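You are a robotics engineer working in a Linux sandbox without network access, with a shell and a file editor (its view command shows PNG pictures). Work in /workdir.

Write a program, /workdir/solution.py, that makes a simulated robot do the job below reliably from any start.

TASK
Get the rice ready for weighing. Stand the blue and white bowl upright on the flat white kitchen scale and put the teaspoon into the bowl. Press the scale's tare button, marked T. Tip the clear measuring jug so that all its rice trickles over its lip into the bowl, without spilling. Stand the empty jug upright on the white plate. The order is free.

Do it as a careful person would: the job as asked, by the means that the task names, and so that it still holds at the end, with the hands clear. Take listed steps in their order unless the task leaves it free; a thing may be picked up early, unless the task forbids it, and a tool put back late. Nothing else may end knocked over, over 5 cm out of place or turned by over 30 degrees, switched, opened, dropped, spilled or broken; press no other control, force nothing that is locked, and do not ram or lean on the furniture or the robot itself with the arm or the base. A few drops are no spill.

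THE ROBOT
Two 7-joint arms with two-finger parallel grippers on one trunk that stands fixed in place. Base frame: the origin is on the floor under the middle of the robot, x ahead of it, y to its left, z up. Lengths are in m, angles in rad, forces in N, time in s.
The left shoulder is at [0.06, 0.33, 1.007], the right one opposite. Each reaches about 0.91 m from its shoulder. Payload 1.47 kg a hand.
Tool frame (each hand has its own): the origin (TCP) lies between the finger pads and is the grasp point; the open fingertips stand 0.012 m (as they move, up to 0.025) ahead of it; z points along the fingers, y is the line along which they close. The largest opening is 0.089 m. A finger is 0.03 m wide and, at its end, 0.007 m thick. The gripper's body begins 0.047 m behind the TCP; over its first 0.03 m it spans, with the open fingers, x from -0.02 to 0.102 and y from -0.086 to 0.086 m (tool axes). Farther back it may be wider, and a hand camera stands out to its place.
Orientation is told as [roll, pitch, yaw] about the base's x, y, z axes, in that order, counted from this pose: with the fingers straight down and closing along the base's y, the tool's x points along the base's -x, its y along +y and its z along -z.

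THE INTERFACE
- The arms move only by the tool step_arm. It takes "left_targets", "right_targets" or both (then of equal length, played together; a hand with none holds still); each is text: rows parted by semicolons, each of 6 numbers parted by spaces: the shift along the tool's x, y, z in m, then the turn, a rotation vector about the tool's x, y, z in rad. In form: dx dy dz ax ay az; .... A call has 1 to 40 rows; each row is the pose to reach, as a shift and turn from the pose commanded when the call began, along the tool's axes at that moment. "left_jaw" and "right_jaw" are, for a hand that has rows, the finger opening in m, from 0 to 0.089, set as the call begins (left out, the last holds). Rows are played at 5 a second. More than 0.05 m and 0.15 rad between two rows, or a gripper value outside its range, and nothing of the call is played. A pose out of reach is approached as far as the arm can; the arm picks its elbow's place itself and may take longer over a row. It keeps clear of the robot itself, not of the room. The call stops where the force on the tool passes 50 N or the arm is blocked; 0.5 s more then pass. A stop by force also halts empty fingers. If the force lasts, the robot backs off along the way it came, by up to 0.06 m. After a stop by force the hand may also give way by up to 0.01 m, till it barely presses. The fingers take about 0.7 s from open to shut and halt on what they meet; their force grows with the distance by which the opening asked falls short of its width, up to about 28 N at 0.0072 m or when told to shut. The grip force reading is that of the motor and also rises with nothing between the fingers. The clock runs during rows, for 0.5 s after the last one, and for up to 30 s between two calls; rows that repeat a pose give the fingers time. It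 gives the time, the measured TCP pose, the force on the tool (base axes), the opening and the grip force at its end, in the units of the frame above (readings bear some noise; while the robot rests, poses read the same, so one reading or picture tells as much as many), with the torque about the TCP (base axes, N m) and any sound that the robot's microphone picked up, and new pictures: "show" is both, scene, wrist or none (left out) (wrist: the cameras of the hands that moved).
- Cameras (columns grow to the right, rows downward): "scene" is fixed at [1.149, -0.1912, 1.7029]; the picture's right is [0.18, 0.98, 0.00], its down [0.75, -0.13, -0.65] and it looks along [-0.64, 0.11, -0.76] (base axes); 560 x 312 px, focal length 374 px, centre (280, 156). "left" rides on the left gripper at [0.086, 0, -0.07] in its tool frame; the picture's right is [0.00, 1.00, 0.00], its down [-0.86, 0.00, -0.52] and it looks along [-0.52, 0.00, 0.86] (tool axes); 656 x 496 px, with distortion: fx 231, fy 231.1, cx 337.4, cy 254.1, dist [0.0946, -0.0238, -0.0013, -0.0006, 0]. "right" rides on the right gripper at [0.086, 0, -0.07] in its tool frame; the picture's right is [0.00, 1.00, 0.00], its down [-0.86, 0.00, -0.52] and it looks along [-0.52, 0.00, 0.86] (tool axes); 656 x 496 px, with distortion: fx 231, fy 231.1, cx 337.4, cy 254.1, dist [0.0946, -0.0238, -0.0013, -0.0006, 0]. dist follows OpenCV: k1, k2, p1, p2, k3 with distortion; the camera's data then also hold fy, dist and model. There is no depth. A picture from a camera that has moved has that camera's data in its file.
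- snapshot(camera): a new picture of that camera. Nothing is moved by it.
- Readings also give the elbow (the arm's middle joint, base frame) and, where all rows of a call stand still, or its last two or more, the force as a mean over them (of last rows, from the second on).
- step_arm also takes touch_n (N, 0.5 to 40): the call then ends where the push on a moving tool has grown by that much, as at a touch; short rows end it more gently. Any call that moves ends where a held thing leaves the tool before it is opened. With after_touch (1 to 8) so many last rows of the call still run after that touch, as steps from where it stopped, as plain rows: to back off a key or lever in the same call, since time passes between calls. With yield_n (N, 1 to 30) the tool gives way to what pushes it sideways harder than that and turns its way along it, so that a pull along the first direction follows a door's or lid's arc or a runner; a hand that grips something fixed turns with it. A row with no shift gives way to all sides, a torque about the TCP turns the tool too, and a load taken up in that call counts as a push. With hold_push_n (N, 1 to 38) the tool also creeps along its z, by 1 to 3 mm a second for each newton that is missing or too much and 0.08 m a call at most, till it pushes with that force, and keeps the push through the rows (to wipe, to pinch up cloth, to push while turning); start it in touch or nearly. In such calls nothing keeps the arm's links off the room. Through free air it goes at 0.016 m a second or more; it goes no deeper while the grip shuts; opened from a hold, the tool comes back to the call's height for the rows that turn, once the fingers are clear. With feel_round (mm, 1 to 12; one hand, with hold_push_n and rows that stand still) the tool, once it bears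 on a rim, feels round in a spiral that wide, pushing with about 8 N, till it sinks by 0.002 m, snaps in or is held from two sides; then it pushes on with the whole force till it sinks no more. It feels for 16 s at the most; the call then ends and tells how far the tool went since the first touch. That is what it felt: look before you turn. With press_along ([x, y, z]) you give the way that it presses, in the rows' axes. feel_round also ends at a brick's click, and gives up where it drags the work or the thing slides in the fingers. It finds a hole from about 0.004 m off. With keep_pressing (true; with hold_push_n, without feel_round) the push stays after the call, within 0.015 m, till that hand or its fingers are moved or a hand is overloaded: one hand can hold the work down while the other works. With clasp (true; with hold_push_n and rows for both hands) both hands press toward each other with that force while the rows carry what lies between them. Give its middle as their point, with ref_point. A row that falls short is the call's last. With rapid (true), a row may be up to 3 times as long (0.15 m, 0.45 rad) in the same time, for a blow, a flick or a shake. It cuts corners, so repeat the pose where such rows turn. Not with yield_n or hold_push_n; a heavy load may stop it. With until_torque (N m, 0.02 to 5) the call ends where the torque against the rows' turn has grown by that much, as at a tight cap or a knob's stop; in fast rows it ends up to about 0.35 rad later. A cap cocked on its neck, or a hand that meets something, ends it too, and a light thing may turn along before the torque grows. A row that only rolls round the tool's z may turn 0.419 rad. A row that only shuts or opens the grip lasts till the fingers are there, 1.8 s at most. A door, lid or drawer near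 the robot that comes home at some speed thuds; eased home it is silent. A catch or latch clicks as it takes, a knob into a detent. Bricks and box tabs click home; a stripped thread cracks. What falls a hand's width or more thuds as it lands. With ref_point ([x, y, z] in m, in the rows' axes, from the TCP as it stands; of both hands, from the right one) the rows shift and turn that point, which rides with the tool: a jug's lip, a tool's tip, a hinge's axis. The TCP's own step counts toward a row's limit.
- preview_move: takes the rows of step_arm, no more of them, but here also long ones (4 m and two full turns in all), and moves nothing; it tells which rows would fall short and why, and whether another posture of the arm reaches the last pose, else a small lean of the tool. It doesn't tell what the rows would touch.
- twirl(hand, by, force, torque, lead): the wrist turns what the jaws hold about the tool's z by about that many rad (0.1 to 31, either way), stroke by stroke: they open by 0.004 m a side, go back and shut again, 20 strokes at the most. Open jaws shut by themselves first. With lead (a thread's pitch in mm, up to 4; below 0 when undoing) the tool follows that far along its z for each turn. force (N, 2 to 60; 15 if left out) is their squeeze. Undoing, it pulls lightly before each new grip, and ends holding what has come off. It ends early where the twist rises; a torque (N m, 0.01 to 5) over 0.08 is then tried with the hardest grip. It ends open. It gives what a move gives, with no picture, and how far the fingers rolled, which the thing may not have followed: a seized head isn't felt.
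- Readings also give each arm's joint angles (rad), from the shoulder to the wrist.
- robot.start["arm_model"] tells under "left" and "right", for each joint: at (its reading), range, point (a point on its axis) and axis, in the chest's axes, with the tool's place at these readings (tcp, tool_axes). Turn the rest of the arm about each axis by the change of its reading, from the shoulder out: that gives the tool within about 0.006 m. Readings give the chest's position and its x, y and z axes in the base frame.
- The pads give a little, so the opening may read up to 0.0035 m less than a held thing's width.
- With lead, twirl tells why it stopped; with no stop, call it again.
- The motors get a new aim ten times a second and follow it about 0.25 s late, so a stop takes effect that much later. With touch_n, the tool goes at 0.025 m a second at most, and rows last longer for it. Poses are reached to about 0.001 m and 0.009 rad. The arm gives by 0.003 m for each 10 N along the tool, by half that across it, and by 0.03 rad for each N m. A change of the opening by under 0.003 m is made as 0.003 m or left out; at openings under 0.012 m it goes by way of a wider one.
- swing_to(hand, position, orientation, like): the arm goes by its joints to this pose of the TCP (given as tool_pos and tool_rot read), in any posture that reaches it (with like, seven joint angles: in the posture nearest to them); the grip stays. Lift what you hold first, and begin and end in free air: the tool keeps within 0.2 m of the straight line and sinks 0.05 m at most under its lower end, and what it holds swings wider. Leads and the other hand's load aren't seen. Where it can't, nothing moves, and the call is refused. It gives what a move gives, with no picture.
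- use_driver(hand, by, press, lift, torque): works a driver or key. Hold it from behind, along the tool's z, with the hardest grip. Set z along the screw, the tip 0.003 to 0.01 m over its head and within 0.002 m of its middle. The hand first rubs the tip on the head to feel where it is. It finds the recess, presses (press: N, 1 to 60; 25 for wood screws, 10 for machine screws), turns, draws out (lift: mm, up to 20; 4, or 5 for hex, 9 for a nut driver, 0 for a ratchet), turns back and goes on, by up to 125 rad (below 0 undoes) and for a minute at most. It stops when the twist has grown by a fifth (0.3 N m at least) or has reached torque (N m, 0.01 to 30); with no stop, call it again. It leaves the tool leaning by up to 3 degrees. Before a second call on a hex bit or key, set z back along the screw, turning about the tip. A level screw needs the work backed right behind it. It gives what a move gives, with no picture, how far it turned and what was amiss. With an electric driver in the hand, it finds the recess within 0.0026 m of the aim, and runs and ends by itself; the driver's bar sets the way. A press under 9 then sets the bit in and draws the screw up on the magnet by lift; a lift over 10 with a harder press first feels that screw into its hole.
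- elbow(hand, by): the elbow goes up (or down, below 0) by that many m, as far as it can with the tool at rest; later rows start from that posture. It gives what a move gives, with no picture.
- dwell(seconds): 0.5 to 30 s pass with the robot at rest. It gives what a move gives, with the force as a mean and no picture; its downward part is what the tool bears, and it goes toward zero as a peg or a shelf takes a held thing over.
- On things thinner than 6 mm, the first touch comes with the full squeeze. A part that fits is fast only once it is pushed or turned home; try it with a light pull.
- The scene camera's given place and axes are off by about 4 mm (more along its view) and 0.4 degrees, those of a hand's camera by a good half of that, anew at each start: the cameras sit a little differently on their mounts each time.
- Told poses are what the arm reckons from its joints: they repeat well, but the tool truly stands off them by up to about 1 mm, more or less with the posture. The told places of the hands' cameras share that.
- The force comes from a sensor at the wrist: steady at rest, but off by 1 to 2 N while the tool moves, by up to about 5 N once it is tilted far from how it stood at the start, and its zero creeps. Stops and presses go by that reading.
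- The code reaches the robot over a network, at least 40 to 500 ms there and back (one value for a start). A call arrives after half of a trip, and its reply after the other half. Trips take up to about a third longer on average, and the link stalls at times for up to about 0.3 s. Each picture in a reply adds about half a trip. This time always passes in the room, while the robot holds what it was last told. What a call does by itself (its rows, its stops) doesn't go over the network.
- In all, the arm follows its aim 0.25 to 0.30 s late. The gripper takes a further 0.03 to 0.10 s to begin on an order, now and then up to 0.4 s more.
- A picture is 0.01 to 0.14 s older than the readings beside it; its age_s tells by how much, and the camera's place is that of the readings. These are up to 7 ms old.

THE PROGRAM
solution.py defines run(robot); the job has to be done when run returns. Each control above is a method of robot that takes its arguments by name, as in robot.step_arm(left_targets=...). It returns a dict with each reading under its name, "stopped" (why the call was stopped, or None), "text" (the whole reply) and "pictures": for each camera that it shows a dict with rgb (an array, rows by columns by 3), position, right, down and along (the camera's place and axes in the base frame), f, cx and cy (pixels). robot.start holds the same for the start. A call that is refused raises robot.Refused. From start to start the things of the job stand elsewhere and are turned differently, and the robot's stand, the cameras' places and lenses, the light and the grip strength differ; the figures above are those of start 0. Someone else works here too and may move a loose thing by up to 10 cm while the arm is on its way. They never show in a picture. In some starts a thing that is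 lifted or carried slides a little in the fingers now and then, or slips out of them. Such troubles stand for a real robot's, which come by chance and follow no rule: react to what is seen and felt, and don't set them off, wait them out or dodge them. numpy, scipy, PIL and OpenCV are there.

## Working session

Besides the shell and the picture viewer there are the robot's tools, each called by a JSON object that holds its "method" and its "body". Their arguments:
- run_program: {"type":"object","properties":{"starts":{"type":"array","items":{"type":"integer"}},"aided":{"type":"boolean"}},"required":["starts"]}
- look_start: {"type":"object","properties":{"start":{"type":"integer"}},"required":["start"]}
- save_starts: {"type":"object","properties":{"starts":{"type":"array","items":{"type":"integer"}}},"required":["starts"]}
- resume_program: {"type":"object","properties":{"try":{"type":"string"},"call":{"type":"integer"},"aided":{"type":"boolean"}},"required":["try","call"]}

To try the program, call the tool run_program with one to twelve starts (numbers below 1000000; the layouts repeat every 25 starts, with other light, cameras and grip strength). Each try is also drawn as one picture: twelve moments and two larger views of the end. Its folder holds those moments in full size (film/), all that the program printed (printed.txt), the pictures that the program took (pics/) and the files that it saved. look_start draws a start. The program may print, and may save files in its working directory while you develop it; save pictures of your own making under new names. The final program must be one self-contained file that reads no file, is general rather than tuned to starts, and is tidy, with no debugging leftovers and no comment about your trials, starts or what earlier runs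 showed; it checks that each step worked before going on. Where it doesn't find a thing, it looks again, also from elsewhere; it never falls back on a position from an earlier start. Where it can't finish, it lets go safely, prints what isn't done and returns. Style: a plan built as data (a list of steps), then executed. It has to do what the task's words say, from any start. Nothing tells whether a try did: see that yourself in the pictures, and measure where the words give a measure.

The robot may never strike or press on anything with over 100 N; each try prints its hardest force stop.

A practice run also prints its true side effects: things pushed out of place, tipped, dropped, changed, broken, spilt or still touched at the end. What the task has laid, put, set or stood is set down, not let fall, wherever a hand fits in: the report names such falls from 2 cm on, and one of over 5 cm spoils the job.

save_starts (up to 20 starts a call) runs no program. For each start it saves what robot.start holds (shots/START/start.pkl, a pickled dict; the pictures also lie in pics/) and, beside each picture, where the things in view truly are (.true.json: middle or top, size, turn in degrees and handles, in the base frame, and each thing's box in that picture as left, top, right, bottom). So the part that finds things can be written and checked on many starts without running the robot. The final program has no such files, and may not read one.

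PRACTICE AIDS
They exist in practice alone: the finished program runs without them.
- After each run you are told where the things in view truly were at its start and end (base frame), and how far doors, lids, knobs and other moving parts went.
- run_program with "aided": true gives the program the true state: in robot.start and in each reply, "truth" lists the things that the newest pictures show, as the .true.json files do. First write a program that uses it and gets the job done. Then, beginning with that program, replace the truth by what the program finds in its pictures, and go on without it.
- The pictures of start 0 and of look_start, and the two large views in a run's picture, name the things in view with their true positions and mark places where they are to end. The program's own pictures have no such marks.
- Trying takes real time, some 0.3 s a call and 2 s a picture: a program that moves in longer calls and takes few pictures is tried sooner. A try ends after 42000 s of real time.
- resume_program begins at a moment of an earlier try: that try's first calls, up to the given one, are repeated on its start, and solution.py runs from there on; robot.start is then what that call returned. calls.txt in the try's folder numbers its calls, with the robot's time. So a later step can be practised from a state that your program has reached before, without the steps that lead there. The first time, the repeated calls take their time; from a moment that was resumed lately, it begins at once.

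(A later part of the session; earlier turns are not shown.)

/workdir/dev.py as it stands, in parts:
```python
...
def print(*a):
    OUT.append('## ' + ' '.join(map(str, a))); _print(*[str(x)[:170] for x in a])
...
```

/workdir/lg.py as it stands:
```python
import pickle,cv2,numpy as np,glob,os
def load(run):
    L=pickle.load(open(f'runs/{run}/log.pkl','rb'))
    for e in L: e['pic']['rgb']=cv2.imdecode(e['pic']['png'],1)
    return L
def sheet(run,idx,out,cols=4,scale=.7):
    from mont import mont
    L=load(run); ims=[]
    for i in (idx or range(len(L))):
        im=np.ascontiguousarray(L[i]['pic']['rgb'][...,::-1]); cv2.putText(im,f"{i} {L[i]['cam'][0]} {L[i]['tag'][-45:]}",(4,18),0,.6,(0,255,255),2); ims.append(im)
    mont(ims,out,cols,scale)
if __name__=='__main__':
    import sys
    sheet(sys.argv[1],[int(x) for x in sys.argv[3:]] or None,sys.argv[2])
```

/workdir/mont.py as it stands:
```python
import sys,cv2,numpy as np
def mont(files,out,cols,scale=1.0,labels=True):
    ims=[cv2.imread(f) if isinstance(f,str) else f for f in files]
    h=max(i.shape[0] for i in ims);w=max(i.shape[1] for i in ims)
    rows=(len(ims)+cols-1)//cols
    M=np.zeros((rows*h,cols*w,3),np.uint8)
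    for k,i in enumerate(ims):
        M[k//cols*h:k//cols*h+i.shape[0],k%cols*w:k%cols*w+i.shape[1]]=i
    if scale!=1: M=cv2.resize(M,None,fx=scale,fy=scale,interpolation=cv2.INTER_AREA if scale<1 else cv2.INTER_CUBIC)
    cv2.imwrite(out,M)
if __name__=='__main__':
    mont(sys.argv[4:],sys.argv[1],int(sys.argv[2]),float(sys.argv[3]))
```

{"method": "run_program", "body": {"starts": [0,4,5,6,9,11,12,13,14,15,17,18], "aided": true}}

```text
start 0: the program ran to its end; ended at 371 s after 176 calls; force stops 0; side effects: teaspoon on the floor; picture: runs/008_start0/film.png
truly, at the start (base frame, m): cereal bowl middle [0.538, 0.262, 0.794], turned -125.0 degrees; kitchen scale pan top [0.702, 0.02, 0.778], turned 90.0 degrees; teaspoon middle [0.528, -0.198, 0.767], turned 90.0 degrees; kitchen scale tare button middle [0.806, 0.075, 0.779], slid to -0.0 (shut 0.0, open 0.002); measuring jug middle [0.685, -0.2, 0.832], turned 180.0 degrees; side plate middle [0.623, -0.416, 0.77], turned 60.0 degrees
truly, at the end (base frame, m): cereal bowl middle [0.705, 0.018, 0.812], turned -142.0 degrees; kitchen scale pan top [0.702, 0.02, 0.778], turned 90.0 degrees; kitchen scale tare button middle [0.806, 0.075, 0.779], slid to -0.0 (shut 0.0, open 0.002); measuring jug middle [0.685, -0.2, 0.832], turned 180.0 degrees; side plate middle [0.623, -0.416, 0.77], turned 60.0 degrees
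truly, parts that move: kitchen scale tare button slides from 0 (shut) to 2 (open) mm: -0 at the start, -0 to -0 on the way, -0 at the end
put the teaspoon into the bowl: stopped in row 12 (right hand): the held thing left the tool; the commanded pose is now the measured one
put the teaspoon into the bowl: the spoon is nowhere to be seen
put the teaspoon into the bowl: the spoon is nowhere to be seen
put the teaspoon into the bowl: the spoon is nowhere to be seen
put the teaspoon into the bowl: the spoon is nowhere to be seen
Not done: put the teaspoon into the bowl
Not done: press the tare button
Not done: pour the rice into the bowl
Not done: stand the jug on the plate
Not done: see that the rice lies in the bowl
Not done: take the hands clear

start 4: the program ran to its end; ended at 266 s after 136 calls; force stops 0; side effects: none; picture: runs/008_start4/film.png
truly, at the start (base frame, m): cereal bowl middle [0.507, 0.409, 0.794], turned -37.0 degrees; kitchen scale pan top [0.602, 0.02, 0.778], turned 90.0 degrees; teaspoon middle [0.401, -0.014, 0.767], turned 56.0 degrees; kitchen scale tare button middle [0.706, 0.075, 0.779], slid to -0.0 (shut 0.0, open 0.002); measuring jug middle [0.624, -0.182, 0.832], turned -137.0 degrees; side plate middle [0.566, -0.448, 0.77], turned 83.0 degrees; kitchen scale middle [0.62, 0.02, 0.769], turned 90.0 degrees
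truly, at the end (base frame, m): cereal bowl middle [0.606, 0.019, 0.812], turned -75.0 degrees; kitchen scale pan top [0.602, 0.02, 0.778], turned 90.0 degrees; teaspoon middle [0.622, -0.005, 0.825], turned 121.0 degrees; kitchen scale tare button middle [0.706, 0.075, 0.779], slid to -0.0 (shut 0.0, open 0.002); measuring jug middle [0.553, -0.449, 0.839], turned 168.0 degrees; side plate middle [0.566, -0.448, 0.77], turned 83.0 degrees
truly, parts that move: kitchen scale tare button slides from 0 (shut) to 2 (open) mm: -0 at the start, -0 to 2 on the way, -0 at the end

start 5: the program ran to its end; ended at 239 s after 137 calls; force stops 0; side effects: none; picture: runs/008_start5/film.png
truly, at the start (base frame, m): cereal bowl middle [0.632, 0.49, 0.794], turned -4.0 degrees; kitchen scale pan top [0.702, 0.12, 0.778], turned 90.0 degrees; teaspoon middle [0.518, 0.231, 0.767], turned 93.0 degrees; kitchen scale tare button middle [0.806, 0.175, 0.779], slid to -0.0 (shut 0.0, open 0.002); measuring jug middle [0.554, -0.093, 0.832], turned -12.0 degrees; side plate middle [0.598, -0.323, 0.77], turned 177.0 degrees
truly, at the end (base frame, m): cereal bowl middle [0.706, 0.118, 0.812], turned -37.0 degrees; kitchen scale pan top [0.702, 0.12, 0.778], turned 90.0 degrees; teaspoon middle [0.724, 0.099, 0.825], turned 135.0 degrees; kitchen scale tare button middle [0.806, 0.175, 0.779], slid to -0.0 (shut 0.0, open 0.002); measuring jug middle [0.586, -0.317, 0.839], turned 149.0 degrees; side plate middle [0.598, -0.323, 0.77], turned 177.0 degrees
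truly, parts that move: kitchen scale tare button slides from 0 (shut) to 2 (open) mm: -0 at the start, -0 to 2 on the way, -0 at the end

start 6: the program ran to its end; ended at 95 s after 58 calls; force stops 0; side effects: none; picture: runs/008_start6/film.png
truly, at the start (base frame, m): cereal bowl middle [0.572, 0.206, 0.794], turned -178.0 degrees; kitchen scale pan top [0.652, 0.02, 0.778], turned 90.0 degrees; teaspoon middle [0.449, 0.201, 0.767], turned -103.0 degrees; kitchen scale tare button middle [0.756, 0.075, 0.779], slid to -0.0 (shut 0.0, open 0.002); measuring jug middle [0.588, -0.186, 0.832], turned -9.0 degrees; side plate middle [0.652, -0.428, 0.77], turned -95.0 degrees
truly, at the end (base frame, m): cereal bowl middle [0.657, 0.019, 0.812], turned 169.0 degrees; kitchen scale pan top [0.652, 0.02, 0.778], turned 90.0 degrees; teaspoon middle [0.449, 0.201, 0.767], turned -103.0 degrees; kitchen scale tare button middle [0.756, 0.075, 0.779], slid to -0.0 (shut 0.0, open 0.002); measuring jug middle [0.588, -0.186, 0.832], turned -9.0 degrees; side plate middle [0.652, -0.428, 0.77], turned -95.0 degrees
truly, parts that move: kitchen scale tare button slides from 0 (shut) to 2 (open) mm: -0 at the start, -0 to -0 on the way, -0 at the end
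put the teaspoon into the bowl: the spoon is no longer where it was seen
put the teaspoon into the bowl: the spoon is no longer where it was seen
put the teaspoon into the bowl: the spoon is no longer where it was seen
put the teaspoon into the bowl: the spoon is no longer where it was seen
put the teaspoon into the bowl: the spoon is no longer where it was seen
Not done: put the teaspoon into the bowl
Not done: press the tare button
Not done: pour the rice into the bowl
Not done: stand the jug on the plate
Not done: see that the rice lies in the bowl
Not done: take the hands clear

start 9: the program ran to its end; ended at 228 s after 135 calls; force stops 0; side effects: none; picture: runs/008_start9/film.png
truly, at the start (base frame, m): cereal bowl middle [0.654, 0.281, 0.794], turned 68.0 degrees; kitchen scale pan top [0.702, 0.02, 0.778], turned 90.0 degrees; teaspoon middle [0.547, -0.026, 0.767], turned 105.0 degrees; kitchen scale tare button middle [0.806, 0.075, 0.779], slid to -0.0 (shut 0.0, open 0.002); measuring jug middle [0.716, -0.17, 0.832], turned 23.0 degrees; side plate middle [0.676, -0.425, 0.77], turned -117.0 degrees
truly, at the end (base frame, m): cereal bowl middle [0.706, 0.018, 0.812], turned 47.0 degrees; kitchen scale pan top [0.702, 0.02, 0.778], turned 90.0 degrees; teaspoon middle [0.726, -0.003, 0.825], turned 135.0 degrees; kitchen scale tare button middle [0.806, 0.075, 0.779], slid to -0.0 (shut 0.0, open 0.002); measuring jug middle [0.666, -0.418, 0.839], turned 149.0 degrees; side plate middle [0.676, -0.425, 0.77], turned -117.0 degrees
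truly, parts that move: kitchen scale tare button slides from 0 (shut) to 2 (open) mm: -0 at the start, -0 to 2 on the way, -0 at the end

start 11: the program ran to its end; ended at 383 s after 246 calls; force stops 0; side effects: rice jug tipped; picture: runs/008_start11/film.png
truly, at the start (base frame, m): cereal bowl middle [0.495, 0.418, 0.794], turned -35.0 degrees; kitchen scale pan top [0.602, 0.07, 0.778], turned 90.0 degrees; teaspoon middle [0.431, 0.211, 0.767], turned -36.0 degrees; kitchen scale tare button middle [0.706, 0.125, 0.779], slid to -0.0 (shut 0.0, open 0.002); measuring jug middle [0.496, -0.147, 0.832], turned 10.0 degrees; side plate middle [0.625, -0.406, 0.77], turned 178.0 degrees; kitchen scale middle [0.62, 0.07, 0.769], turned 90.0 degrees
truly, at the end (base frame, m): cereal bowl middle [0.603, 0.067, 0.812], turned -74.0 degrees; kitchen scale pan top [0.602, 0.07, 0.778], turned 90.0 degrees; teaspoon middle [0.615, 0.044, 0.825], turned 119.0 degrees; kitchen scale tare button middle [0.706, 0.125, 0.779], slid to -0.0 (shut 0.0, open 0.002); measuring jug middle [0.535, -0.515, 0.833], turned 98.0 degrees; side plate middle [0.625, -0.406, 0.77], turned 178.0 degrees
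truly, parts that move: kitchen scale tare button slides from 0 (shut) to 2 (open) mm: -0 at the start, -0 to 1.7 on the way, -0 at the end
stand the jug on the plate: the jug's rim and handle can't be made out
stand the jug on the plate: the jug's rim and handle can't be made out
stand the jug on the plate: the jug's rim and handle can't be made out
stand the jug on the plate: the jug's rim and handle can't be made out
stand the jug on the plate: the jug's rim and handle can't be made out
Not done: stand the jug on the plate
Not done: take the hands clear

start 12: the program ran to its end; ended at 228 s after 122 calls; force stops 0; side effects: none; picture: runs/008_start12/film.png
truly, at the start (base frame, m): cereal bowl middle [0.46, 0.42, 0.794], turned -123.0 degrees; kitchen scale pan top [0.602, 0.02, 0.778], turned 90.0 degrees; teaspoon middle [0.437, -0.126, 0.767], turned -82.0 degrees; kitchen scale tare button middle [0.706, 0.075, 0.779], slid to -0.0 (shut 0.0, open 0.002); measuring jug middle [0.64, -0.186, 0.832], turned -146.0 degrees; side plate middle [0.545, -0.436, 0.77], turned -73.0 degrees
truly, at the end (base frame, m): cereal bowl middle [0.607, 0.021, 0.812], turned -163.0 degrees; kitchen scale pan top [0.602, 0.02, 0.778], turned 90.0 degrees; teaspoon middle [0.619, -0.003, 0.825], turned 119.0 degrees; kitchen scale tare button middle [0.706, 0.075, 0.779], slid to -0.0 (shut 0.0, open 0.002); measuring jug middle [0.53, -0.436, 0.839], turned 178.0 degrees; side plate middle [0.545, -0.436, 0.77], turned -73.0 degrees
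truly, parts that move: kitchen scale tare button slides from 0 (shut) to 2 (open) mm: -0 at the start, -0 to 1.7 on the way, -0 at the end

start 13: the program ran to its end; ended at 240 s after 118 calls; force stops 0; side effects: none; picture: runs/008_start13/film.png
truly, at the start (base frame, m): cereal bowl middle [0.616, 0.318, 0.794], turned -99.0 degrees; kitchen scale pan top [0.652, 0.12, 0.778], turned 90.0 degrees; teaspoon middle [0.442, 0.002, 0.767], turned 113.0 degrees; kitchen scale tare button middle [0.756, 0.175, 0.779], slid to -0.0 (shut 0.0, open 0.002); measuring jug middle [0.609, -0.068, 0.832], turned 168.0 degrees; side plate middle [0.615, -0.332, 0.77], turned 20.0 degrees
truly, at the end (base frame, m): cereal bowl middle [0.654, 0.119, 0.812], turned -117.0 degrees; kitchen scale pan top [0.652, 0.12, 0.778], turned 90.0 degrees; teaspoon middle [0.672, 0.1, 0.825], turned 136.0 degrees; kitchen scale tare button middle [0.756, 0.175, 0.779], slid to -0.0 (shut 0.0, open 0.002); measuring jug middle [0.601, -0.328, 0.839], turned 149.0 degrees; side plate middle [0.615, -0.332, 0.77], turned 20.0 degrees
truly, parts that move: kitchen scale tare button slides from 0 (shut) to 2 (open) mm: -0 at the start, -0 to 1.7 on the way, -0 at the end

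start 14: the program ran to its end; ended at 280 s after 140 calls; force stops 0; side effects: none; picture: runs/008_start14/film.png
truly, at the start (base frame, m): cereal bowl middle [0.5, 0.434, 0.794], turned -44.0 degrees; kitchen scale pan top [0.652, 0.02, 0.778], turned 90.0 degrees; teaspoon middle [0.447, -0.216, 0.767], turned -78.0 degrees; kitchen scale tare button middle [0.756, 0.075, 0.779], slid to -0.0 (shut 0.0, open 0.002); measuring jug middle [0.694, -0.184, 0.832], turned 12.0 degrees; side plate middle [0.672, -0.405, 0.77], turned 4.0 degrees
truly, at the end (base frame, m): cereal bowl middle [0.653, 0.016, 0.812], turned -85.0 degrees; kitchen scale pan top [0.652, 0.02, 0.778], turned 90.0 degrees; teaspoon middle [0.67, -0.003, 0.824], turned 134.0 degrees; kitchen scale tare button middle [0.756, 0.075, 0.779], slid to -0.0 (shut 0.0, open 0.002); measuring jug middle [0.661, -0.4, 0.839], turned 150.0 degrees; side plate middle [0.672, -0.405, 0.77], turned 4.0 degrees
truly, parts that move: kitchen scale tare button slides from 0 (shut) to 2 (open) mm: -0 at the start, -0 to 1.5 on the way, -0 at the end

start 15: the program ran to its end; ended at 219 s after 120 calls; force stops 0; side effects: none; picture: runs/008_start15/film.png
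truly, at the start (base frame, m): cereal bowl middle [0.608, 0.419, 0.794], turned 14.0 degrees; kitchen scale pan top [0.652, 0.07, 0.778], turned 90.0 degrees; teaspoon middle [0.471, -0.077, 0.767], turned 36.0 degrees; kitchen scale tare button middle [0.756, 0.125, 0.779], slid to -0.0 (shut 0.0, open 0.002); measuring jug middle [0.653, -0.13, 0.832], turned 150.0 degrees; side plate middle [0.536, -0.377, 0.77], turned -171.0 degrees
truly, at the end (base frame, m): cereal bowl middle [0.656, 0.069, 0.812], turned -20.0 degrees; kitchen scale pan top [0.652, 0.07, 0.778], turned 90.0 degrees; teaspoon middle [0.677, 0.049, 0.825], turned 136.0 degrees; kitchen scale tare button middle [0.756, 0.125, 0.779], slid to -0.0 (shut 0.0, open 0.002); measuring jug middle [0.521, -0.374, 0.839], turned 150.0 degrees; side plate middle [0.536, -0.377, 0.77], turned -171.0 degrees
truly, parts that move: kitchen scale tare button slides from 0 (shut) to 2 (open) mm: -0 at the start, -0 to 2 on the way, -0 at the end

start 17: the program ran to its end; ended at 209 s after 119 calls; force stops 0; side effects: none; picture: runs/008_start17/film.png
truly, at the start (base frame, m): cereal bowl middle [0.463, 0.379, 0.794], turned -93.0 degrees; kitchen scale pan top [0.652, 0.07, 0.778], turned 90.0 degrees; teaspoon middle [0.464, 0.154, 0.767], turned 22.0 degrees; kitchen scale tare button middle [0.756, 0.125, 0.779], slid to -0.0 (shut 0.0, open 0.002); measuring jug middle [0.594, -0.176, 0.832], turned 174.0 degrees; side plate middle [0.625, -0.371, 0.77], turned -82.0 degrees
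truly, at the end (base frame, m): cereal bowl middle [0.653, 0.067, 0.812], turned -124.0 degrees; kitchen scale pan top [0.652, 0.07, 0.778], turned 90.0 degrees; teaspoon middle [0.671, 0.047, 0.825], turned 136.0 degrees; kitchen scale tare button middle [0.756, 0.125, 0.779], slid to -0.0 (shut 0.0, open 0.002); measuring jug middle [0.61, -0.366, 0.839], turned 150.0 degrees; side plate middle [0.625, -0.371, 0.77], turned -82.0 degrees
truly, parts that move: kitchen scale tare button slides from 0 (shut) to 2 (open) mm: -0 at the start, -0 to 2 on the way, -0 at the end

start 18: the program ran to its end; ended at 233 s after 139 calls; force stops 0; side effects: none; picture: runs/008_start18/film.png
truly, at the start (base frame, m): cereal bowl middle [0.426, 0.366, 0.794], turned -173.0 degrees; kitchen scale pan top [0.602, 0.12, 0.778], turned 90.0 degrees; teaspoon middle [0.423, 0.132, 0.767], turned 177.0 degrees; kitchen scale tare button middle [0.706, 0.175, 0.779], slid to -0.0 (shut 0.0, open 0.002); measuring jug middle [0.52, -0.071, 0.832], turned 12.0 degrees; side plate middle [0.54, -0.304, 0.77], turned 16.0 degrees; kitchen scale middle [0.62, 0.12, 0.769], turned 90.0 degrees
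truly, at the end (base frame, m): cereal bowl middle [0.602, 0.115, 0.812], turned 162.0 degrees; kitchen scale pan top [0.602, 0.12, 0.778], turned 90.0 degrees; teaspoon middle [0.625, 0.103, 0.824], turned 150.0 degrees; kitchen scale tare button middle [0.706, 0.175, 0.779], slid to -0.0 (shut 0.0, open 0.002); measuring jug middle [0.524, -0.302, 0.839], turned 161.0 degrees; side plate middle [0.54, -0.304, 0.77], turned 16.0 degrees
truly, parts that move: kitchen scale tare button slides from 0 (shut) to 2 (open) mm: -0 at the start, -0 to 2 on the way, -0 at the end
```

```bash
cd /workdir; ls runs | tail -14; echo; grep -v 'travel p' runs/008_start0/trace.txt | grep -A14 'move_spoon/take/feel' | cut -c1-330; echo; grep -v 'travel p' runs/008_start6/trace.txt | grep -A12 'move_spoon' | head -14 | cut -c1-220; echo; grep -v 'travel p' runs/008_start11/trace.txt | grep -A200 'pour/take_jug/take/feel' | head -60 | cut -c1-300
```

```text
007_start4
007_start5
008_start0
008_start11
008_start12
008_start13
008_start14
008_start15
008_start17
008_start18
008_start4
008_start5
008_start6
008_start9

83.8 r move_spoon/take/feel p[0.5276, -0.2348, 0.7862] f[0.0, -0.2, 0.1] m[0.03, 0.01, 0.0] g0.0279 q[0.18, 0.31, 0.02, 2.22, -0.01, 0.61, 1.79]  
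85.5 r move_spoon/take/set_jaw p[0.5275, -0.2348, 0.7862] f[-0.2, -0.2, 0.4] m[0.0, 0.02, 0.0] g0.0084 q[0.18, 0.31, 0.02, 2.22, -0.02, 0.61, 1.79]  spoon [0.528, -0.198, 0.767] y89.0 t2 inhand [-0.037 -0.     0.019]
88.7 r move_spoon/set_on/bring/carry/move p[0.5277, -0.2356, 0.9051] f[0.0, -0.3, 0.1] m[0.05, 0.01, 0.0] g0.0 q[0.19, 0.09, 0.01, 2.12, -0.0, 0.92, 1.78] ['heard: thud, thud', 'stopped in row 12 (right hand): the held thing left the tool; the commanded pose is now the measured one'] spoon [0.376, -0.237, 0.067] y-177.0 t67 FREE
## put the teaspoon into the bowl: stopped in row 12 (right hand): the held thing left the tool; the commanded pose is now the measured one
90.5 r recover/let_go/set_jaw p[0.5278, -0.2356, 0.9051] f[-0.1, -0.2, 0.0] m[0.03, 0.01, 0.0] g0.0279 q[0.19, 0.09, 0.01, 2.12, -0.0, 0.93, 1.78]  spoon [-0.415, -0.302, 0.005] y138.0 t155 FREE
92.5 r recover/let_go/move p[0.527, -0.2358, 0.9653] f[0.0, -0.4, 0.3] m[0.06, 0.02, 0.0] g0.0279 q[0.18, 0.02, 0.02, 2.02, -0.0, 1.09, 1.78]  
94.2 r move_spoon/view_from_above/travel/rise/move p[0.5269, -0.236, 1.0197] f[-0.1, -0.1, -0.1] m[0.01, 0.02, 0.0] g0.0279 q[0.18, -0.01, 0.02, 1.9, -0.0, 1.24, 1.78]  
96.0 r move_spoon/view_from_above/travel/set_jaw p[0.527, -0.236, 1.0194] f[-0.1, -0.2, -0.2] m[0.03, 0.01, 0.0] g0.0885 q[0.18, -0.01, 0.02, 1.9, -0.0, 1.24, 1.78]  
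   pic 19 right move_spoon/view_from_above 
   match spoon 0.17 NO [0.66, 0.12, 0.57, -0.0] cpu 0.3 at [ 0.672 -0.064  0.778] 176 ERR [1087.3  237.8  780. ] 38.3
   pic 20 left move_spoon/look_into_bowl/view_from_above 
   match bowl 0.49 [0.49] cpu 0.0 at [0.706 0.02  0.778] -18 ERR [0.5 1.6 0. ] -0.0
   spoon_bearing None truth {'name': 'teaspoon', 'centre': [-0.415, -0.302, 0.005], 'size': [0.14, 0.029, 0.014], 'yaw': 138.0, 'tilt': 155, 'foot_top_z': [-0.015, 0.025], 'handles': [[-0.4, -0.315, 0.003]]}
   pic 21 left move_spoon/search/overview 
   pic 22 right move_spoon/search/overview 

   pic 16 left move_spoon/view_from_above 
   match spoon 0.66 [0.64, 0.64, 0.74, 0.74] cpu 0.2 at [0.451 0.2   0.76 ] -102 ERR [ 2.  -0.5  0. ] 1.2
   pic 17 left move_spoon/take/approach/make_sure 
   match spoon 0.44 NO [0.36, 0.36, 0.69, 0.68] cpu 0.0 at [0.45  0.202 0.76 ] -103 ERR [1.  0.5 0. ] 0.4
## put the teaspoon into the bowl: the spoon is no longer where it was seen
   pic 18 left move_spoon/view_from_above 
   match spoon 0.66 [0.63, 0.64, 0.76, 0.72] cpu 0.2 at [0.452 0.2   0.76 ] -102 ERR [ 2.5 -0.5  0. ] 0.9
   pic 19 left move_spoon/take/approach/make_sure 
   match spoon 0.45 NO [0.37, 0.37, 0.69, 0.69] cpu 0.0 at [0.45  0.202 0.76 ] -103 ERR [0.5 1.5 0. ] 0.5
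## put the teaspoon into the bowl: the spoon is no longer where it was seen
   pic 20 left move_spoon/view_from_above 
   match spoon 0.67 [0.65, 0.64, 0.74, 0.74] cpu 0.3 at [0.451 0.201 0.76 ] -102 ERR [2. 0. 0.] 1.4
   pic 21 left move_spoon/take/approach/make_sure 
   match spoon 0.43 NO [0.35, 0.34, 0.7, 0.69] cpu 0.0 at [0.45  0.202 0.76 ] -102 ERR [1. 1. 0.] 0.6

157.4 r pour/take_jug/take/feel p[0.3879, -0.1553, 0.8486] f[0.5, -0.8, -0.7] m[0.17, 0.02, 0.05] g0.0295 q[-0.23, 0.17, 0.12, 2.6, 1.33, 1.27, -2.78]  
158.8 r pour/take_jug/take/set_jaw p[0.3887, -0.1553, 0.8486] f[-0.2, -1.6, -0.7] m[0.22, -0.03, -0.05] g0.0096 q[-0.23, 0.17, 0.12, 2.6, 1.33, 1.27, -2.78]  
   pic 36 right pour/take_jug 
160.4 r pour/bring/carry/move p[0.3881, -0.1565, 0.87] f[0.3, -0.8, -4.9] m[0.16, 0.39, 0.02] g0.0096 q[-0.23, 0.09, 0.12, 2.61, 1.31, 1.3, -2.72]  jug [0.468, -0.147, 0.853] y-175.0 t0 inhand [-0.015  0.079  0.015]
163.8 r pour/bring/carry/move p[0.3463, 0.1042, 0.8884] f[0.6, -0.7, -4.9] m[0.25, 0.37, 0.1] g0.0096 q[0.26, 0.1, 0.58, 2.51, 2.47, 0.74, -2.88]  jug [0.427, 0.094, 0.872] y171.0 t0 inhand [-0.015  0.08   0.015]
165.1 r pour/carry/move p[0.3461, 0.1032, 0.891] f[0.6, -0.8, -5.1] m[0.26, 0.37, 0.09] g0.0096 q[0.26, 0.09, 0.58, 2.52, 2.46, 0.74, -2.87]  jug [0.426, 0.093, 0.875] y171.0 t0 inhand [-0.015  0.079  0.014]
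   pic 37 scene pour/has_moved 
   pic 38 left pour/has_moved 
   pic 39 right pour/has_moved 
   match bowl 0.46 [0.46] cpu 0.0 at [0.598 0.07  0.778] -37 ERR [-5.5  3.1  0. ] -0.0
   match bowl 0.60 [0.6] cpu 0.0 at [0.602 0.067 0.778] -37 ERR [-1.5  0.1  0. ] -0.0
   match bowl 0.34 NO [0.34] cpu 0.0 at [0.602 0.067 0.778] -37 ERR [-0.5  0.1  0. ] -0.0
   match bowl 0.46 [0.46] cpu 0.0 at [0.598 0.07  0.778] -37 ERR [-5.5  3.1  0. ] -0.0
   match bowl 0.60 [0.6] cpu 0.0 at [0.602 0.067 0.778] -37 ERR [-1.5  0.1  0. ] -0.0
   match bowl 0.34 NO [0.34] cpu 0.0 at [0.602 0.067 0.778] -37 ERR [-0.5  0.1  0. ] -0.0
170.1 r pour/carry/move p[0.4711, 0.0805, 1.0243] f[0.7, -0.7, -5.1] m[0.19, 0.03, 0.06] g0.0096 q[0.05, 0.22, 0.4, 2.08, 1.57, 1.15, -1.08]  jug [0.487, 0.082, 0.943] y174.0 t68 inhand [-0.015  0.08   0.015]
178.8 r pour/carry/move p[0.5462, 0.0682, 1.0407] f[0.2, -0.9, -5.0] m[0.13, -0.15, -0.02] g0.0096 q[-0.03, 0.49, 0.41, 1.78, 1.5, 1.31, -0.61]  jug [0.525, 0.077, 0.962] y-28.0 t95 inhand [-0.015  0.079  0.015]
184.2 r pour/carry/move p[0.5944, 0.0597, 1.0469] f[0.7, -0.7, -3.1] m[0.19, -0.07, 0.07] g0.0096 q[-0.04, 0.65, 0.4, 1.59, 1.5, 1.38, -0.32]  jug [0.553, 0.072, 0.977] y-14.0 t110 inhand [-0.015  0.079  0.015]
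187.0 r pour/carry/move p[0.6301, 0.053, 1.043] f[0.7, -0.8, -2.6] m[0.16, -0.1, 0.06] g0.0096 q[-0.04, 0.78, 0.39, 1.44, 1.5, 1.42, -0.11]  jug [0.575, 0.067, 0.983] y-13.0 t122 inhand [-0.015  0.08   0.014]
189.1 r pour/wait p[0.63, 0.0531, 1.0431] f[0.5, -0.8, -2.5] m[0.13, -0.1, 0.03] g0.0096 q[-0.04, 0.78, 0.39, 1.44, 1.5, 1.42, -0.11]  
194.6 r pour/carry/move p[0.3454, 0.1037, 0.8911] f[0.6, -0.5, -2.5] m[0.2, 0.13, 0.1] g0.0096 q[0.23, 0.09, 0.62, 2.52, 2.47, 0.73, -2.87]  jug [0.426, 0.093, 0.869] y170.0 t1 inhand [-0.021  0.08   0.016]
   pic 40 right look_at_rice 
   match rice 0.30 [0.3] cpu 0.0 at [0.461 0.111 0.803] -10 ERR [20.1 20.9  5.9] -0.0
   pic 41 left look_at_rice 
   match rice 0.73 [0.73] cpu 0.0 at [0.622 0.051 0.778] -37 ERR [181.9 -39.8 -18.8] -0.0
196.3 r pour/bring/carry/move p[0.3451, 0.1039, 0.8885] f[0.6, -0.6, -2.3] m[0.18, 0.15, 0.1] g0.0096 q[0.23, 0.1, 0.62, 2.52, 2.47, 0.73, -2.88]  jug [0.426, 0.093, 0.867] y170.0 t1 inhand [-0.02   0.08   0.016]
197.5 r pour/bring/carry/move p[0.3465, 0.1026, 0.889] f[0.5, -0.5, -2.5] m[0.19, 0.14, 0.08] g0.0096 q[0.23, 0.1, 0.62, 2.52, 2.46, 0.73, -2.88]  
198.7 r pour/carry/move p[0.3452, 0.1026, 0.891] f[0.5, -0.5, -2.5] m[0.2, 0.13, 0.07] g0.0096 q[0.23, 0.1, 0.61, 2.52, 2.45, 0.74, -2.87]  jug [0.426, 0.093, 0.869] y171.0 t1 inhand [-0.021  0.08   0.016]
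   pic 42 scene pour/has_moved 
   pic 43 left pour/has_moved 
   pic 44 right pour/has_moved 
   match bowl 0.39 [0.39] cpu 0.0 at [0.599 0.069 0.778] -37 ERR [-4.   1.6  0. ] -0.0
   match bowl 0.57 [0.57] cpu 0.0 at [0.602 0.067 0.778] -37 ERR [-1.5  0.1  0. ] -0.0
   match bowl 0.35 NO [0.35] cpu 0.0 at [0.603 0.069 0.778] -37 ERR [0.  1.6 0. ] -0.0
   match bowl 0.39 [0.39] cpu 0.0 at [0.599 0.069 0.778] -37 ERR [-4.   1.6  0. ] -0.0
   match bowl 0.57 [0.57] cpu 0.0 at [0.602 0.067 0.778] -37 ERR [-1.5  0.1  0. ] -0.0
   match bowl 0.35 NO [0.35] cpu 0.0 at [0.603 0.069 0.778] -37 ERR [0.  1.6 0. ] -0.0
203.8 r pour/carry/move p[0.4715, 0.0807, 1.0241] f[0.0, -0.7, -2.3] m[0.14, 0.02, -0.05] g0.0096 q[0.02, 0.22, 0.44, 2.09, 1.57, 1.15, -1.08]  jug [0.477, 0.083, 0.939] y170.0 t69 inhand [-0.026  0.08   0.017]
212.4 r pour/carry/move p[0.5456, 0.0674, 1.0415] f[0.4, -0.8, -2.4] m[0.14, -0.03, 0.0] g0.0096 q[-0.02, 0.48, 0.4, 1.78, 1.5, 1.32, -0.61]  jug [0.514, 0.076, 0.963] y-10.0 t95 inhand [-0.025  0.079  0.017]
217.8 r pour/carry/move p[0.5932, 0.0596, 1.0473] f[0.4, -1.0, -2.4] m[0.13, -0.07, 0.01] g0.0096 q[-0.03, 0.64, 0.39, 1.59, 1.5, 1.38, -0.33]  jug [0.542, 0.072, 0.98] y-10.0 t110 inhand [-0.025  0.08   0.017]
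220.6 r pour/carry/move p[0.631, 0.0525, 1.043] f[0.6, -0.9, -2.8] m[0.17, -0.1, 0.02] g0.0096 q[-0.03, 0.78, 0.39, 1.44, 1.51, 1.42, -0.1]  jug [0.566, 0.067, 0.989] y-10.0 t122 inhand [-0.026  0.08   0.017]
222.7 r pour/wait p[0.6309, 0.0526, 1.0431] f[0.6, -0.9, -2.8] m[0.17, -0.1, 0.04] g0.0096 q[-0.03, 0.78, 0.39, 1.44, 1.51, 1.42, -0.1]  
228.1 r pour/carry/move p[0.3454, 0.1031, 0.8912] f[0.4, -0.7, -2.2] m[0.18, 0.14, 0.07] g0.0096 q[0.23, 0.09, 0.61, 2.52, 2.46, 0.73, -2.86]  jug [0.426, 0.092, 0.864] y170.0 t5 inhand [-0.025  0.08   0.017]
   pic 45 right look_at_rice 
   match rice 0.32 [0.32] cpu 0.0 at [0.442 0.116 0.802] -10 ERR [ 1.6 26.4 10.5] -0.0
   pic 46 left look_at_rice 
   match rice 0.74 [0.74] cpu 0.0 at [0.621 0.05  0.778] -37 ERR [180.4 -39.3 -13.8] -0.0
229.7 r pour/bring/carry/move p[0.3447, 0.103, 0.8897] f[0.4, -0.7, -2.2] m[0.18, 0.14, 0.08] g0.0096 q[0.24, 0.1, 0.61, 2.52, 2.47, 0.74, -2.88]  jug [0.425, 0.092, 0.862] y170.0 t5 inhand [-0.026  0.08   0.017]
230.9 r pour/bring/carry/move p[0.3459, 0.103, 0.888] f[0.4, -0.6, -2.2] m[0.18, 0.14, 0.07] g0.0096 q[0.24, 0.1, 0.61, 2.52, 2.47, 0.74, -2.88]  
232.1 r pour/carry/move p[0.3459, 0.1032, 0.8912] f[0.5, -0.7, -2.4] m[0.2, 0.14, 0.08] g0.0096 q[0.24, 0.09, 0.61, 2.51, 2.45, 0.73, -2.87]  jug [0.426, 0.092, 0.865] y171.0 t5 inhand [-0.025  0.079  0.016]
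   pic 47 scene pour/has_moved 
   pic 48 left pour/has_moved 
   pic 49 right pour/has_moved 
   match bowl 0.40 [0.4] cpu 0.0 at [0.599 0.069 0.778] -37 ERR [-4.   1.6  0. ] -0.0
   match bowl 0.58 [0.58] cpu 0.0 at [0.602 0.067 0.778] -37 ERR [-1.5  0.1  0. ] -0.0
   match bowl 0.35 NO [0.35] cpu 0.0 at [0.602 0.068 0.778] -37 ERR [-0.5  0.6  0. ] -0.0
   match bowl 0.40 [0.4] cpu 0.0 at [0.599 0.069 0.778] -37 ERR [-4.   1.6  0. ] -0.0
   match bowl 0.58 [0.58] cpu 0.0 at [0.602 0.067 0.778] -37 ERR [-1.5  0.1  0. ] -0.0
   match bowl 0.35 NO [0.35] cpu 0.0 at [0.602 0.068 0.778] -37 ERR [-0.5  0.6  0. ] -0.0
237.4 r pour/carry/move p[0.4713, 0.08, 1.0241] f[0.3, -0.6, -2.4] m[0.17, 0.02, -0.01] g0.0096 q[0.02, 0.22, 0.43, 2.09, 1.58, 1.16, -1.09]  jug [0.477, 0.083, 0.939] y171.0 t69 inhand [-0.025  0.08   0.017]
```

```bash
cd /workdir; grep -n 'inhand\|FREE\|##\|match rice\|heard' runs/008_start11/trace.txt | sed -E 's/ q\[[^]]*\]//; s/ m\[[^]]*\]//' | awk -F: '$1>150' | grep -v 'pour/carry/move.*t\(6\|9\|11\|12\)[0-9]' | cut -c1-250 | head -50; echo; for s in 4 5 9 11 12 13 14 15 17 18; do echo "$s: $(grep 'match rice' runs/008_start$s/trace.txt | tail -2 | awk '{printf "%s ", $3}')  $(grep -c FREE runs/008_start$s/trace.txt)"; done; grep -H 'FREE' runs/008_start{4,5,9,12,13,14,15,17,18}/trace.txt | sed -E 's/ p\[.*q\[[^]]*\]//' | cut -c6-200
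```

```text
154:160.4 r pour/bring/carry/move p[0.3881, -0.1565, 0.87] f[0.3, -0.8, -4.9] g0.0096  jug [0.468, -0.147, 0.853] y-175.0 t0 inhand [-0.015  0.079  0.015]
155:163.8 r pour/bring/carry/move p[0.3463, 0.1042, 0.8884] f[0.6, -0.7, -4.9] g0.0096  jug [0.427, 0.094, 0.872] y171.0 t0 inhand [-0.015  0.08   0.015]
156:165.1 r pour/carry/move p[0.3461, 0.1032, 0.891] f[0.6, -0.8, -5.1] g0.0096  jug [0.426, 0.093, 0.875] y171.0 t0 inhand [-0.015  0.079  0.014]
171:194.6 r pour/carry/move p[0.3454, 0.1037, 0.8911] f[0.6, -0.5, -2.5] g0.0096  jug [0.426, 0.093, 0.869] y170.0 t1 inhand [-0.021  0.08   0.016]
173:   match rice 0.30 [0.3] cpu 0.0 at [0.461 0.111 0.803] -10 ERR [20.1 20.9  5.9] -0.0
175:   match rice 0.73 [0.73] cpu 0.0 at [0.622 0.051 0.778] -37 ERR [181.9 -39.8 -18.8] -0.0
176:196.3 r pour/bring/carry/move p[0.3451, 0.1039, 0.8885] f[0.6, -0.6, -2.3] g0.0096  jug [0.426, 0.093, 0.867] y170.0 t1 inhand [-0.02   0.08   0.016]
178:198.7 r pour/carry/move p[0.3452, 0.1026, 0.891] f[0.5, -0.5, -2.5] g0.0096  jug [0.426, 0.093, 0.869] y171.0 t1 inhand [-0.021  0.08   0.016]
193:228.1 r pour/carry/move p[0.3454, 0.1031, 0.8912] f[0.4, -0.7, -2.2] g0.0096  jug [0.426, 0.092, 0.864] y170.0 t5 inhand [-0.025  0.08   0.017]
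195:   match rice 0.32 [0.32] cpu 0.0 at [0.442 0.116 0.802] -10 ERR [ 1.6 26.4 10.5] -0.0
197:   match rice 0.74 [0.74] cpu 0.0 at [0.621 0.05  0.778] -37 ERR [180.4 -39.3 -13.8] -0.0
198:229.7 r pour/bring/carry/move p[0.3447, 0.103, 0.8897] f[0.4, -0.7, -2.2] g0.0096  jug [0.425, 0.092, 0.862] y170.0 t5 inhand [-0.026  0.08   0.017]
200:232.1 r pour/carry/move p[0.3459, 0.1032, 0.8912] f[0.5, -0.7, -2.4] g0.0096  jug [0.426, 0.092, 0.865] y171.0 t5 inhand [-0.025  0.079  0.016]
215:262.3 r pour/carry/move p[0.3469, 0.1038, 0.8921] f[0.8, -0.6, -2.4] g0.0096  jug [0.427, 0.092, 0.864] y170.0 t8 inhand [-0.027  0.08   0.017]
217:   match rice 0.26 NO [0.26] cpu 0.0 at [0.461 0.096 0.803] -10 ERR [19.9  6.2 11.7] -0.0
219:   match rice 0.76 [0.76] cpu 0.0 at [0.622 0.054 0.778] -37 ERR [179.9 -35.3 -13.8] -0.0
229:265.4 r move_jug/set_on/bring/carry/move p[0.3455, 0.1041, 0.8883] f[0.5, -0.4, -2.5] g0.0096  jug [0.426, 0.092, 0.86] y170.0 t8 inhand [-0.027  0.08   0.017]
230:271.0 r move_jug/set_on/bring/carry/move p[0.4371, -0.3831, 0.8902] f[0.8, -0.7, -2.8] g0.0096  jug [0.516, -0.404, 0.861] y163.0 t12 inhand [-0.028  0.08   0.018]
231:272.6 r move_jug/set_on/bring/carry/move p[0.5332, -0.3791, 0.8898] f[0.6, -0.4, -2.9] g0.0096  jug [0.611, -0.404, 0.861] y160.0 t12 inhand [-0.027  0.08   0.018]
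241:274.5 r move_jug/set_on/lower/carry/move p[0.5303, -0.3794, 0.8808] f[0.7, -0.4, -2.6] g0.0096  jug [0.608, -0.405, 0.851] y160.0 t12 inhand [-0.029  0.08   0.018]
242:275.8 r move_jug/set_on/lower/feel p[0.5305, -0.3792, 0.8758] f[0.3, -0.6, -1.7] g0.0096 ["stopped in row 3 (right hand): the force on the tool changed by as much as was asked; the commanded pose now lies on the row's lin"] jug [0.608, -0.405, 0.
252:277.8 r move_jug/set_on/let_go/set_jaw p[0.5304, -0.3792, 0.8759] f[0.2, -0.7, -1.3] g0.03  jug [0.613, -0.412, 0.841] y158.0 t3 FREE
253:279.8 r move_jug/set_on/let_go/move p[0.5019, -0.4439, 0.9019] f[0.8, -0.3, -2.2] g0.03  jug [0.569, -0.435, 0.849] y-172.0 t11 FREE
254:281.6 r look_at_jug/view_from_above/travel/rise/move p[0.5015, -0.4436, 1.0199] f[0.7, -0.5, -2.7] g0.0304  jug [0.557, -0.442, 0.952] y-174.0 t30 FREE
255:283.4 r look_at_jug/view_from_above/travel/set_jaw p[0.5018, -0.4433, 1.0193] f[0.8, -0.5, -2.9] g0.0888  jug [0.548, -0.459, 0.946] y167.0 t54 FREE
256:286.9 r look_at_jug/view_from_above/travel p[0.5663, -0.3507, 1.0253] f[0.9, 0.0, 0.0] g0.0888  jug [0.535, -0.515, 0.833] y98.0 t82 FREE
281:## stand the jug on the plate: the jug's rim and handle can't be made out
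302:## stand the jug on the plate: the jug's rim and handle can't be made out
323:## stand the jug on the plate: the jug's rim and handle can't be made out
344:## stand the jug on the plate: the jug's rim and handle can't be made out
365:## stand the jug on the plate: the jug's rim and handle can't be made out
369:## Not done: stand the jug on the plate
370:## Not done: take the hands clear

4: 0.20 0.65   0
5: 0.23 0.67   0
9: 0.17 0.53   0
11: 0.26 0.76   6
12: 0.29 0.79   1
13: 0.20 0.74   1
14: 0.17 0.76   0
15: 0.25 0.66   0
17: 0.15 0.77   0
18: 0.28 0.62   1
008_start12/trace.txt:213.4 r move_jug/set_on/let_go/set_jaw  jug [0.53, -0.436, 0.839] y178.0 t0 FREE
008_start13/trace.txt:108.4 l move_spoon/set_on/let_go/set_jaw  spoon [0.672, 0.1, 0.825] y136.0 t34 FREE
008_start18/trace.txt:86.1 r move_spoon/set_on/let_go/set_jaw  spoon [0.625, 0.103, 0.824] y150.0 t34 FREE
```

```bash
cd /workdir; python ov.py v/a.png 008_start6:17:spoon 008_start11:40:rice:f 008_start11:36:jug:f 008_start11:39:jug:f 008_start11:38:jug 008_start0:18:spoon:f
```

```text
(no output)
```

View /workdir/v/a.png

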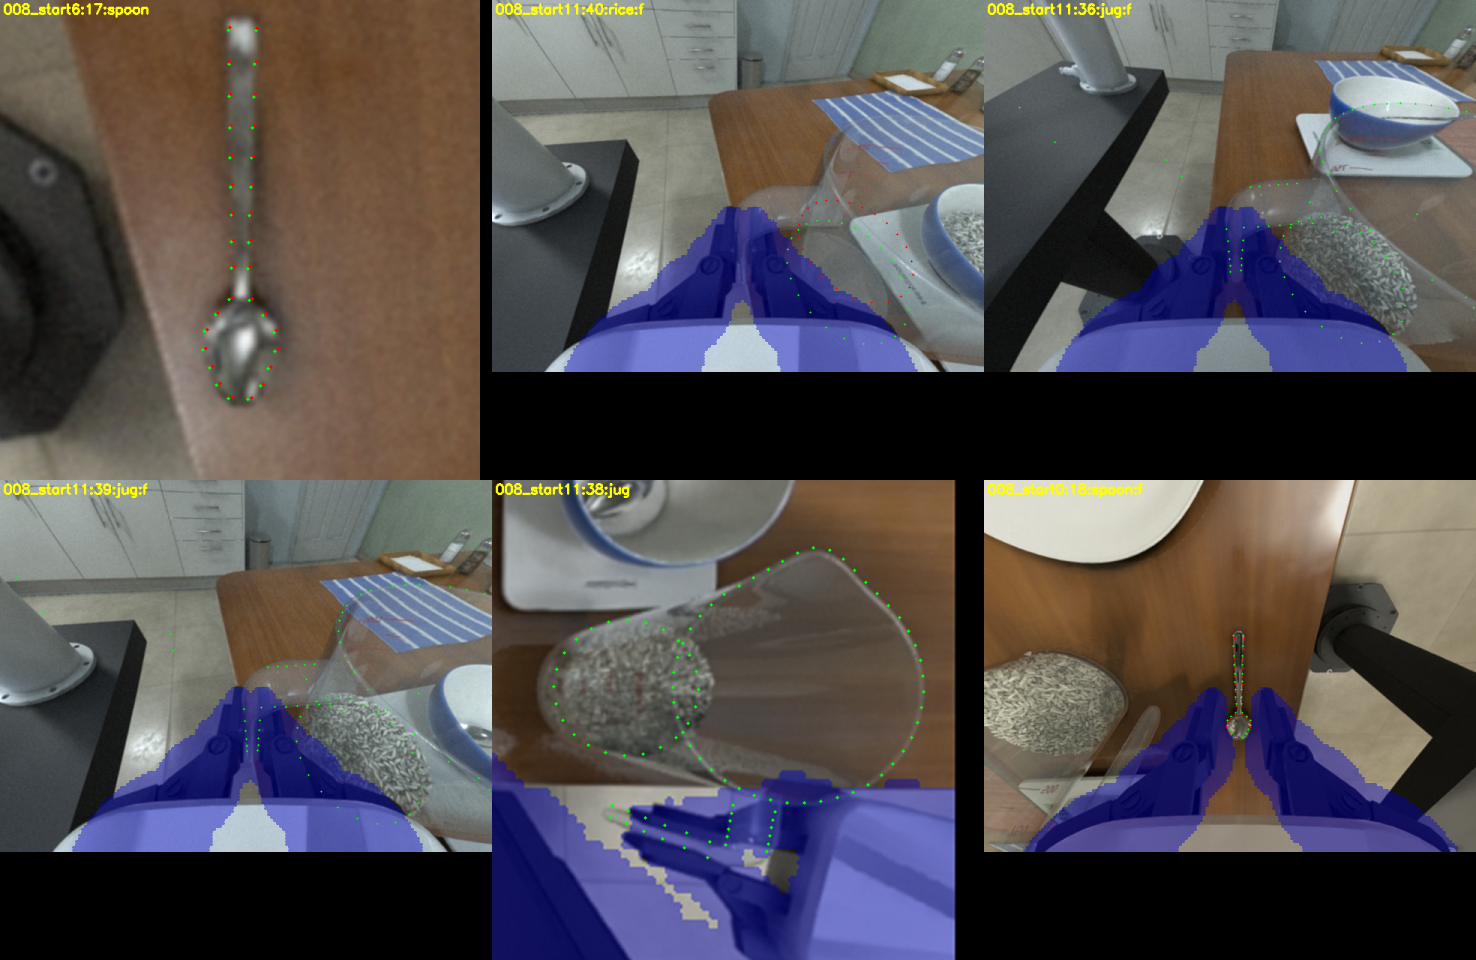

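```bash
cd /workdir; for d in runs/008_start*; do echo "== $d"; grep 'move_spoon/take/set_jaw\|move_spoon/set_on/bring\|move_spoon/set_on/lower' $d/trace.txt | sed -E 's/ q\[[^]]*\]//; s/ m\[[^]]*\]//; s/ f\[[^]]*\]//; s/\["stopped[^]]*\]/STOP/; s/move_spoon.//' | sed -n '1p;2p;3p' | cut -c1-170; done; python - <<'E'
from lg import *
L=load('008_start0'); print(L[0]['truth']['spoon'])
E
grep -n '8[0-9]\.[0-9] s\|7[5-9]\.[0-9] s' runs/008_start0/calls.txt
```

```text
== runs/008_start0
85.5 r take/set_jaw p[0.5275, -0.2348, 0.7862] g0.0084  spoon [0.528, -0.198, 0.767] y89.0 t2 inhand [-0.037 -0.     0.019]
88.7 r set_on/bring/carry/move p[0.5277, -0.2356, 0.9051] g0.0 ['heard: thud, thud', 'stopped in row 12 (right hand): the held thing left the tool; the commanded pose is 
== runs/008_start11
70.0 l take/set_jaw p[0.4254, 0.2148, 0.7864] g0.0072  
71.9 l set_on/bring/carry/move p[0.4255, 0.215, 0.8266] g0.0072  spoon [0.431, 0.211, 0.807] y-37.0 t0 inhand [-0.007 -0.     0.02 ]
77.5 l set_on/bring/carry/move p[0.5266, 0.0472, 0.9077] g0.0072  spoon [0.525, 0.045, 0.888] y174.0 t17 inhand [-0.007 -0.     0.019]
== runs/008_start12
89.2 l take/set_jaw p[0.4365, -0.1181, 0.7867] g0.0071  
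90.8 l set_on/bring/carry/move p[0.4366, -0.1179, 0.8094] g0.0071  spoon [0.437, -0.126, 0.79] y-82.0 t0 inhand [-0.008 -0.001  0.019]
97.4 l set_on/bring/carry/move p[0.5898, -0.0003, 0.9289] g0.0071  spoon [0.59, -0.002, 0.907] y133.0 t27 inhand [-0.009 -0.     0.02 ]
== runs/008_start13
90.8 l take/set_jaw p[0.4456, -0.0056, 0.7867] g0.0072  
93.5 l set_on/bring/carry/move p[0.4454, -0.0053, 0.8693] g0.0072  spoon [0.442, 0.002, 0.85] y113.0 t0 inhand [-0.008  0.     0.019]
97.7 l set_on/bring/carry/move p[0.6698, 0.1016, 0.932] g0.0072  spoon [0.672, 0.099, 0.911] y135.0 t32 inhand [-0.008  0.     0.02 ]
== runs/008_start14
89.9 r take/set_jaw p[0.446, -0.2074, 0.7863] g0.0073  
92.3 r set_on/bring/carry/move p[0.4456, -0.2063, 0.8078] g0.0073  spoon [0.447, -0.215, 0.789] y-78.0 t0 inhand [-0.009 -0.001  0.019]
98.3 r set_on/bring/carry/move p[0.6503, -0.0008, 0.9317] g0.0073  spoon [0.651, -0.003, 0.911] y140.0 t30 inhand [-0.009  0.001  0.019]
== runs/008_start15
85.5 l take/set_jaw p[0.4659, -0.085, 0.7865] g0.0072  spoon [0.472, -0.079, 0.767] y37.0 t4 inhand [-0.009  0.001  0.019]
87.1 l set_on/bring/carry/move p[0.4655, -0.0844, 0.8093] g0.0072  spoon [0.472, -0.079, 0.79] y37.0 t4 inhand [-0.009  0.001  0.019]
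92.0 l set_on/bring/carry/move p[0.6743, 0.0504, 0.932] g0.0072  spoon [0.676, 0.049, 0.911] y136.0 t32 inhand [-0.009 -0.     0.019]
== runs/008_start17
77.2 l take/set_jaw p[0.4574, 0.1499, 0.7867] g0.0073  spoon [0.465, 0.153, 0.767] y23.0 t3 inhand [-0.008  0.     0.02 ]
78.8 l set_on/bring/carry/move p[0.4574, 0.1498, 0.8088] g0.0073  spoon [0.465, 0.153, 0.789] y23.0 t3 inhand [-0.008  0.     0.02 ]
84.0 l set_on/bring/carry/move p[0.6687, 0.0509, 0.9309] g0.0073  spoon [0.671, 0.047, 0.91] y136.0 t32 inhand [-0.007  0.001  0.02 ]
== runs/008_start18
74.3 r take/set_jaw p[0.4341, 0.132, 0.7866] g0.0077  
76.1 r set_on/bring/carry/move p[0.4342, 0.1314, 0.8266] g0.0077  spoon [0.423, 0.132, 0.807] y178.0 t1 inhand [0.011 0.    0.02 ]
79.6 r set_on/bring/carry/move p[0.6217, 0.1027, 0.921] g0.0077  spoon [0.619, 0.104, 0.899] y151.0 t22 inhand [ 0.011 -0.     0.019]
== runs/008_start4
86.8 l take/set_jaw p[0.3961, -0.022, 0.7872] g0.0073  
88.5 l set_on/bring/carry/move p[0.3968, -0.0218, 0.8079] g0.0073  spoon [0.402, -0.015, 0.788] y57.0 t2 inhand [-0.009 -0.001  0.02 ]
92.6 l set_on/bring/carry/move p[0.6173, -0.0035, 0.9322] g0.0073  spoon [0.62, -0.005, 0.911] y120.0 t32 inhand [-0.009 -0.001  0.019]
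== runs/008_start5
79.6 l take/set_jaw p[0.5202, 0.2219, 0.7873] g0.0073  spoon [0.519, 0.231, 0.767] y95.0 t3 inhand [-0.009  0.001  0.02 ]
81.1 l set_on/bring/carry/move p[0.5201, 0.221, 0.808] g0.0073  spoon [0.519, 0.23, 0.788] y95.0 t3 inhand [-0.009  0.     0.02 ]
85.0 l set_on/bring/carry/move p[0.7218, 0.1027, 0.9325] g0.0073  spoon [0.724, 0.1, 0.911] y135.0 t33 inhand [-0.009  0.     0.02 ]
== runs/008_start6
== runs/008_start9
75.2 l take/set_jaw p[0.5499, -0.0342, 0.7865] g0.0072  
77.2 l set_on/bring/carry/move p[0.5496, -0.034, 0.8386] g0.0072  spoon [0.547, -0.026, 0.819] y104.0 t1 inhand [-0.008  0.001  0.02 ]
80.5 l set_on/bring/carry/move p[0.7236, 0.0008, 0.9319] g0.0072  spoon [0.726, -0.002, 0.91] y136.0 t35 inhand [-0.008  0.     0.021]
{'name': 'teaspoon', 'centre': [0.528, -0.198, 0.767], 'size': [0.14, 0.029, 0.014], 'yaw': 90.0, 'tilt': 0, 'foot_top_z': [0.76, 0.774], 'handles': [[0.528, -0.218, 0.767]]}
39:39 76.3 s swing_to
40:40 76.6 s snapshot
41:41 79.6 s step_arm
42:42 80.1 s snapshot
43:43 83.8 s step_arm
44:44 85.5 s step_arm
45:45 88.7 s step_arm
88:88 175.0 s snapshot
89:89 181.6 s swing_to
90:90 181.8 s snapshot
91:91 186.9 s swing_to
92:92 189.3 s swing_to
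93:93 189.6 s snapshot
134:134 279.7 s swing_to
135:135 281.8 s swing_to
136:136 282.0 s snapshot
137:137 286.5 s swing_to
138:138 289.3 s swing_to
139:139 289.6 s snapshot
```

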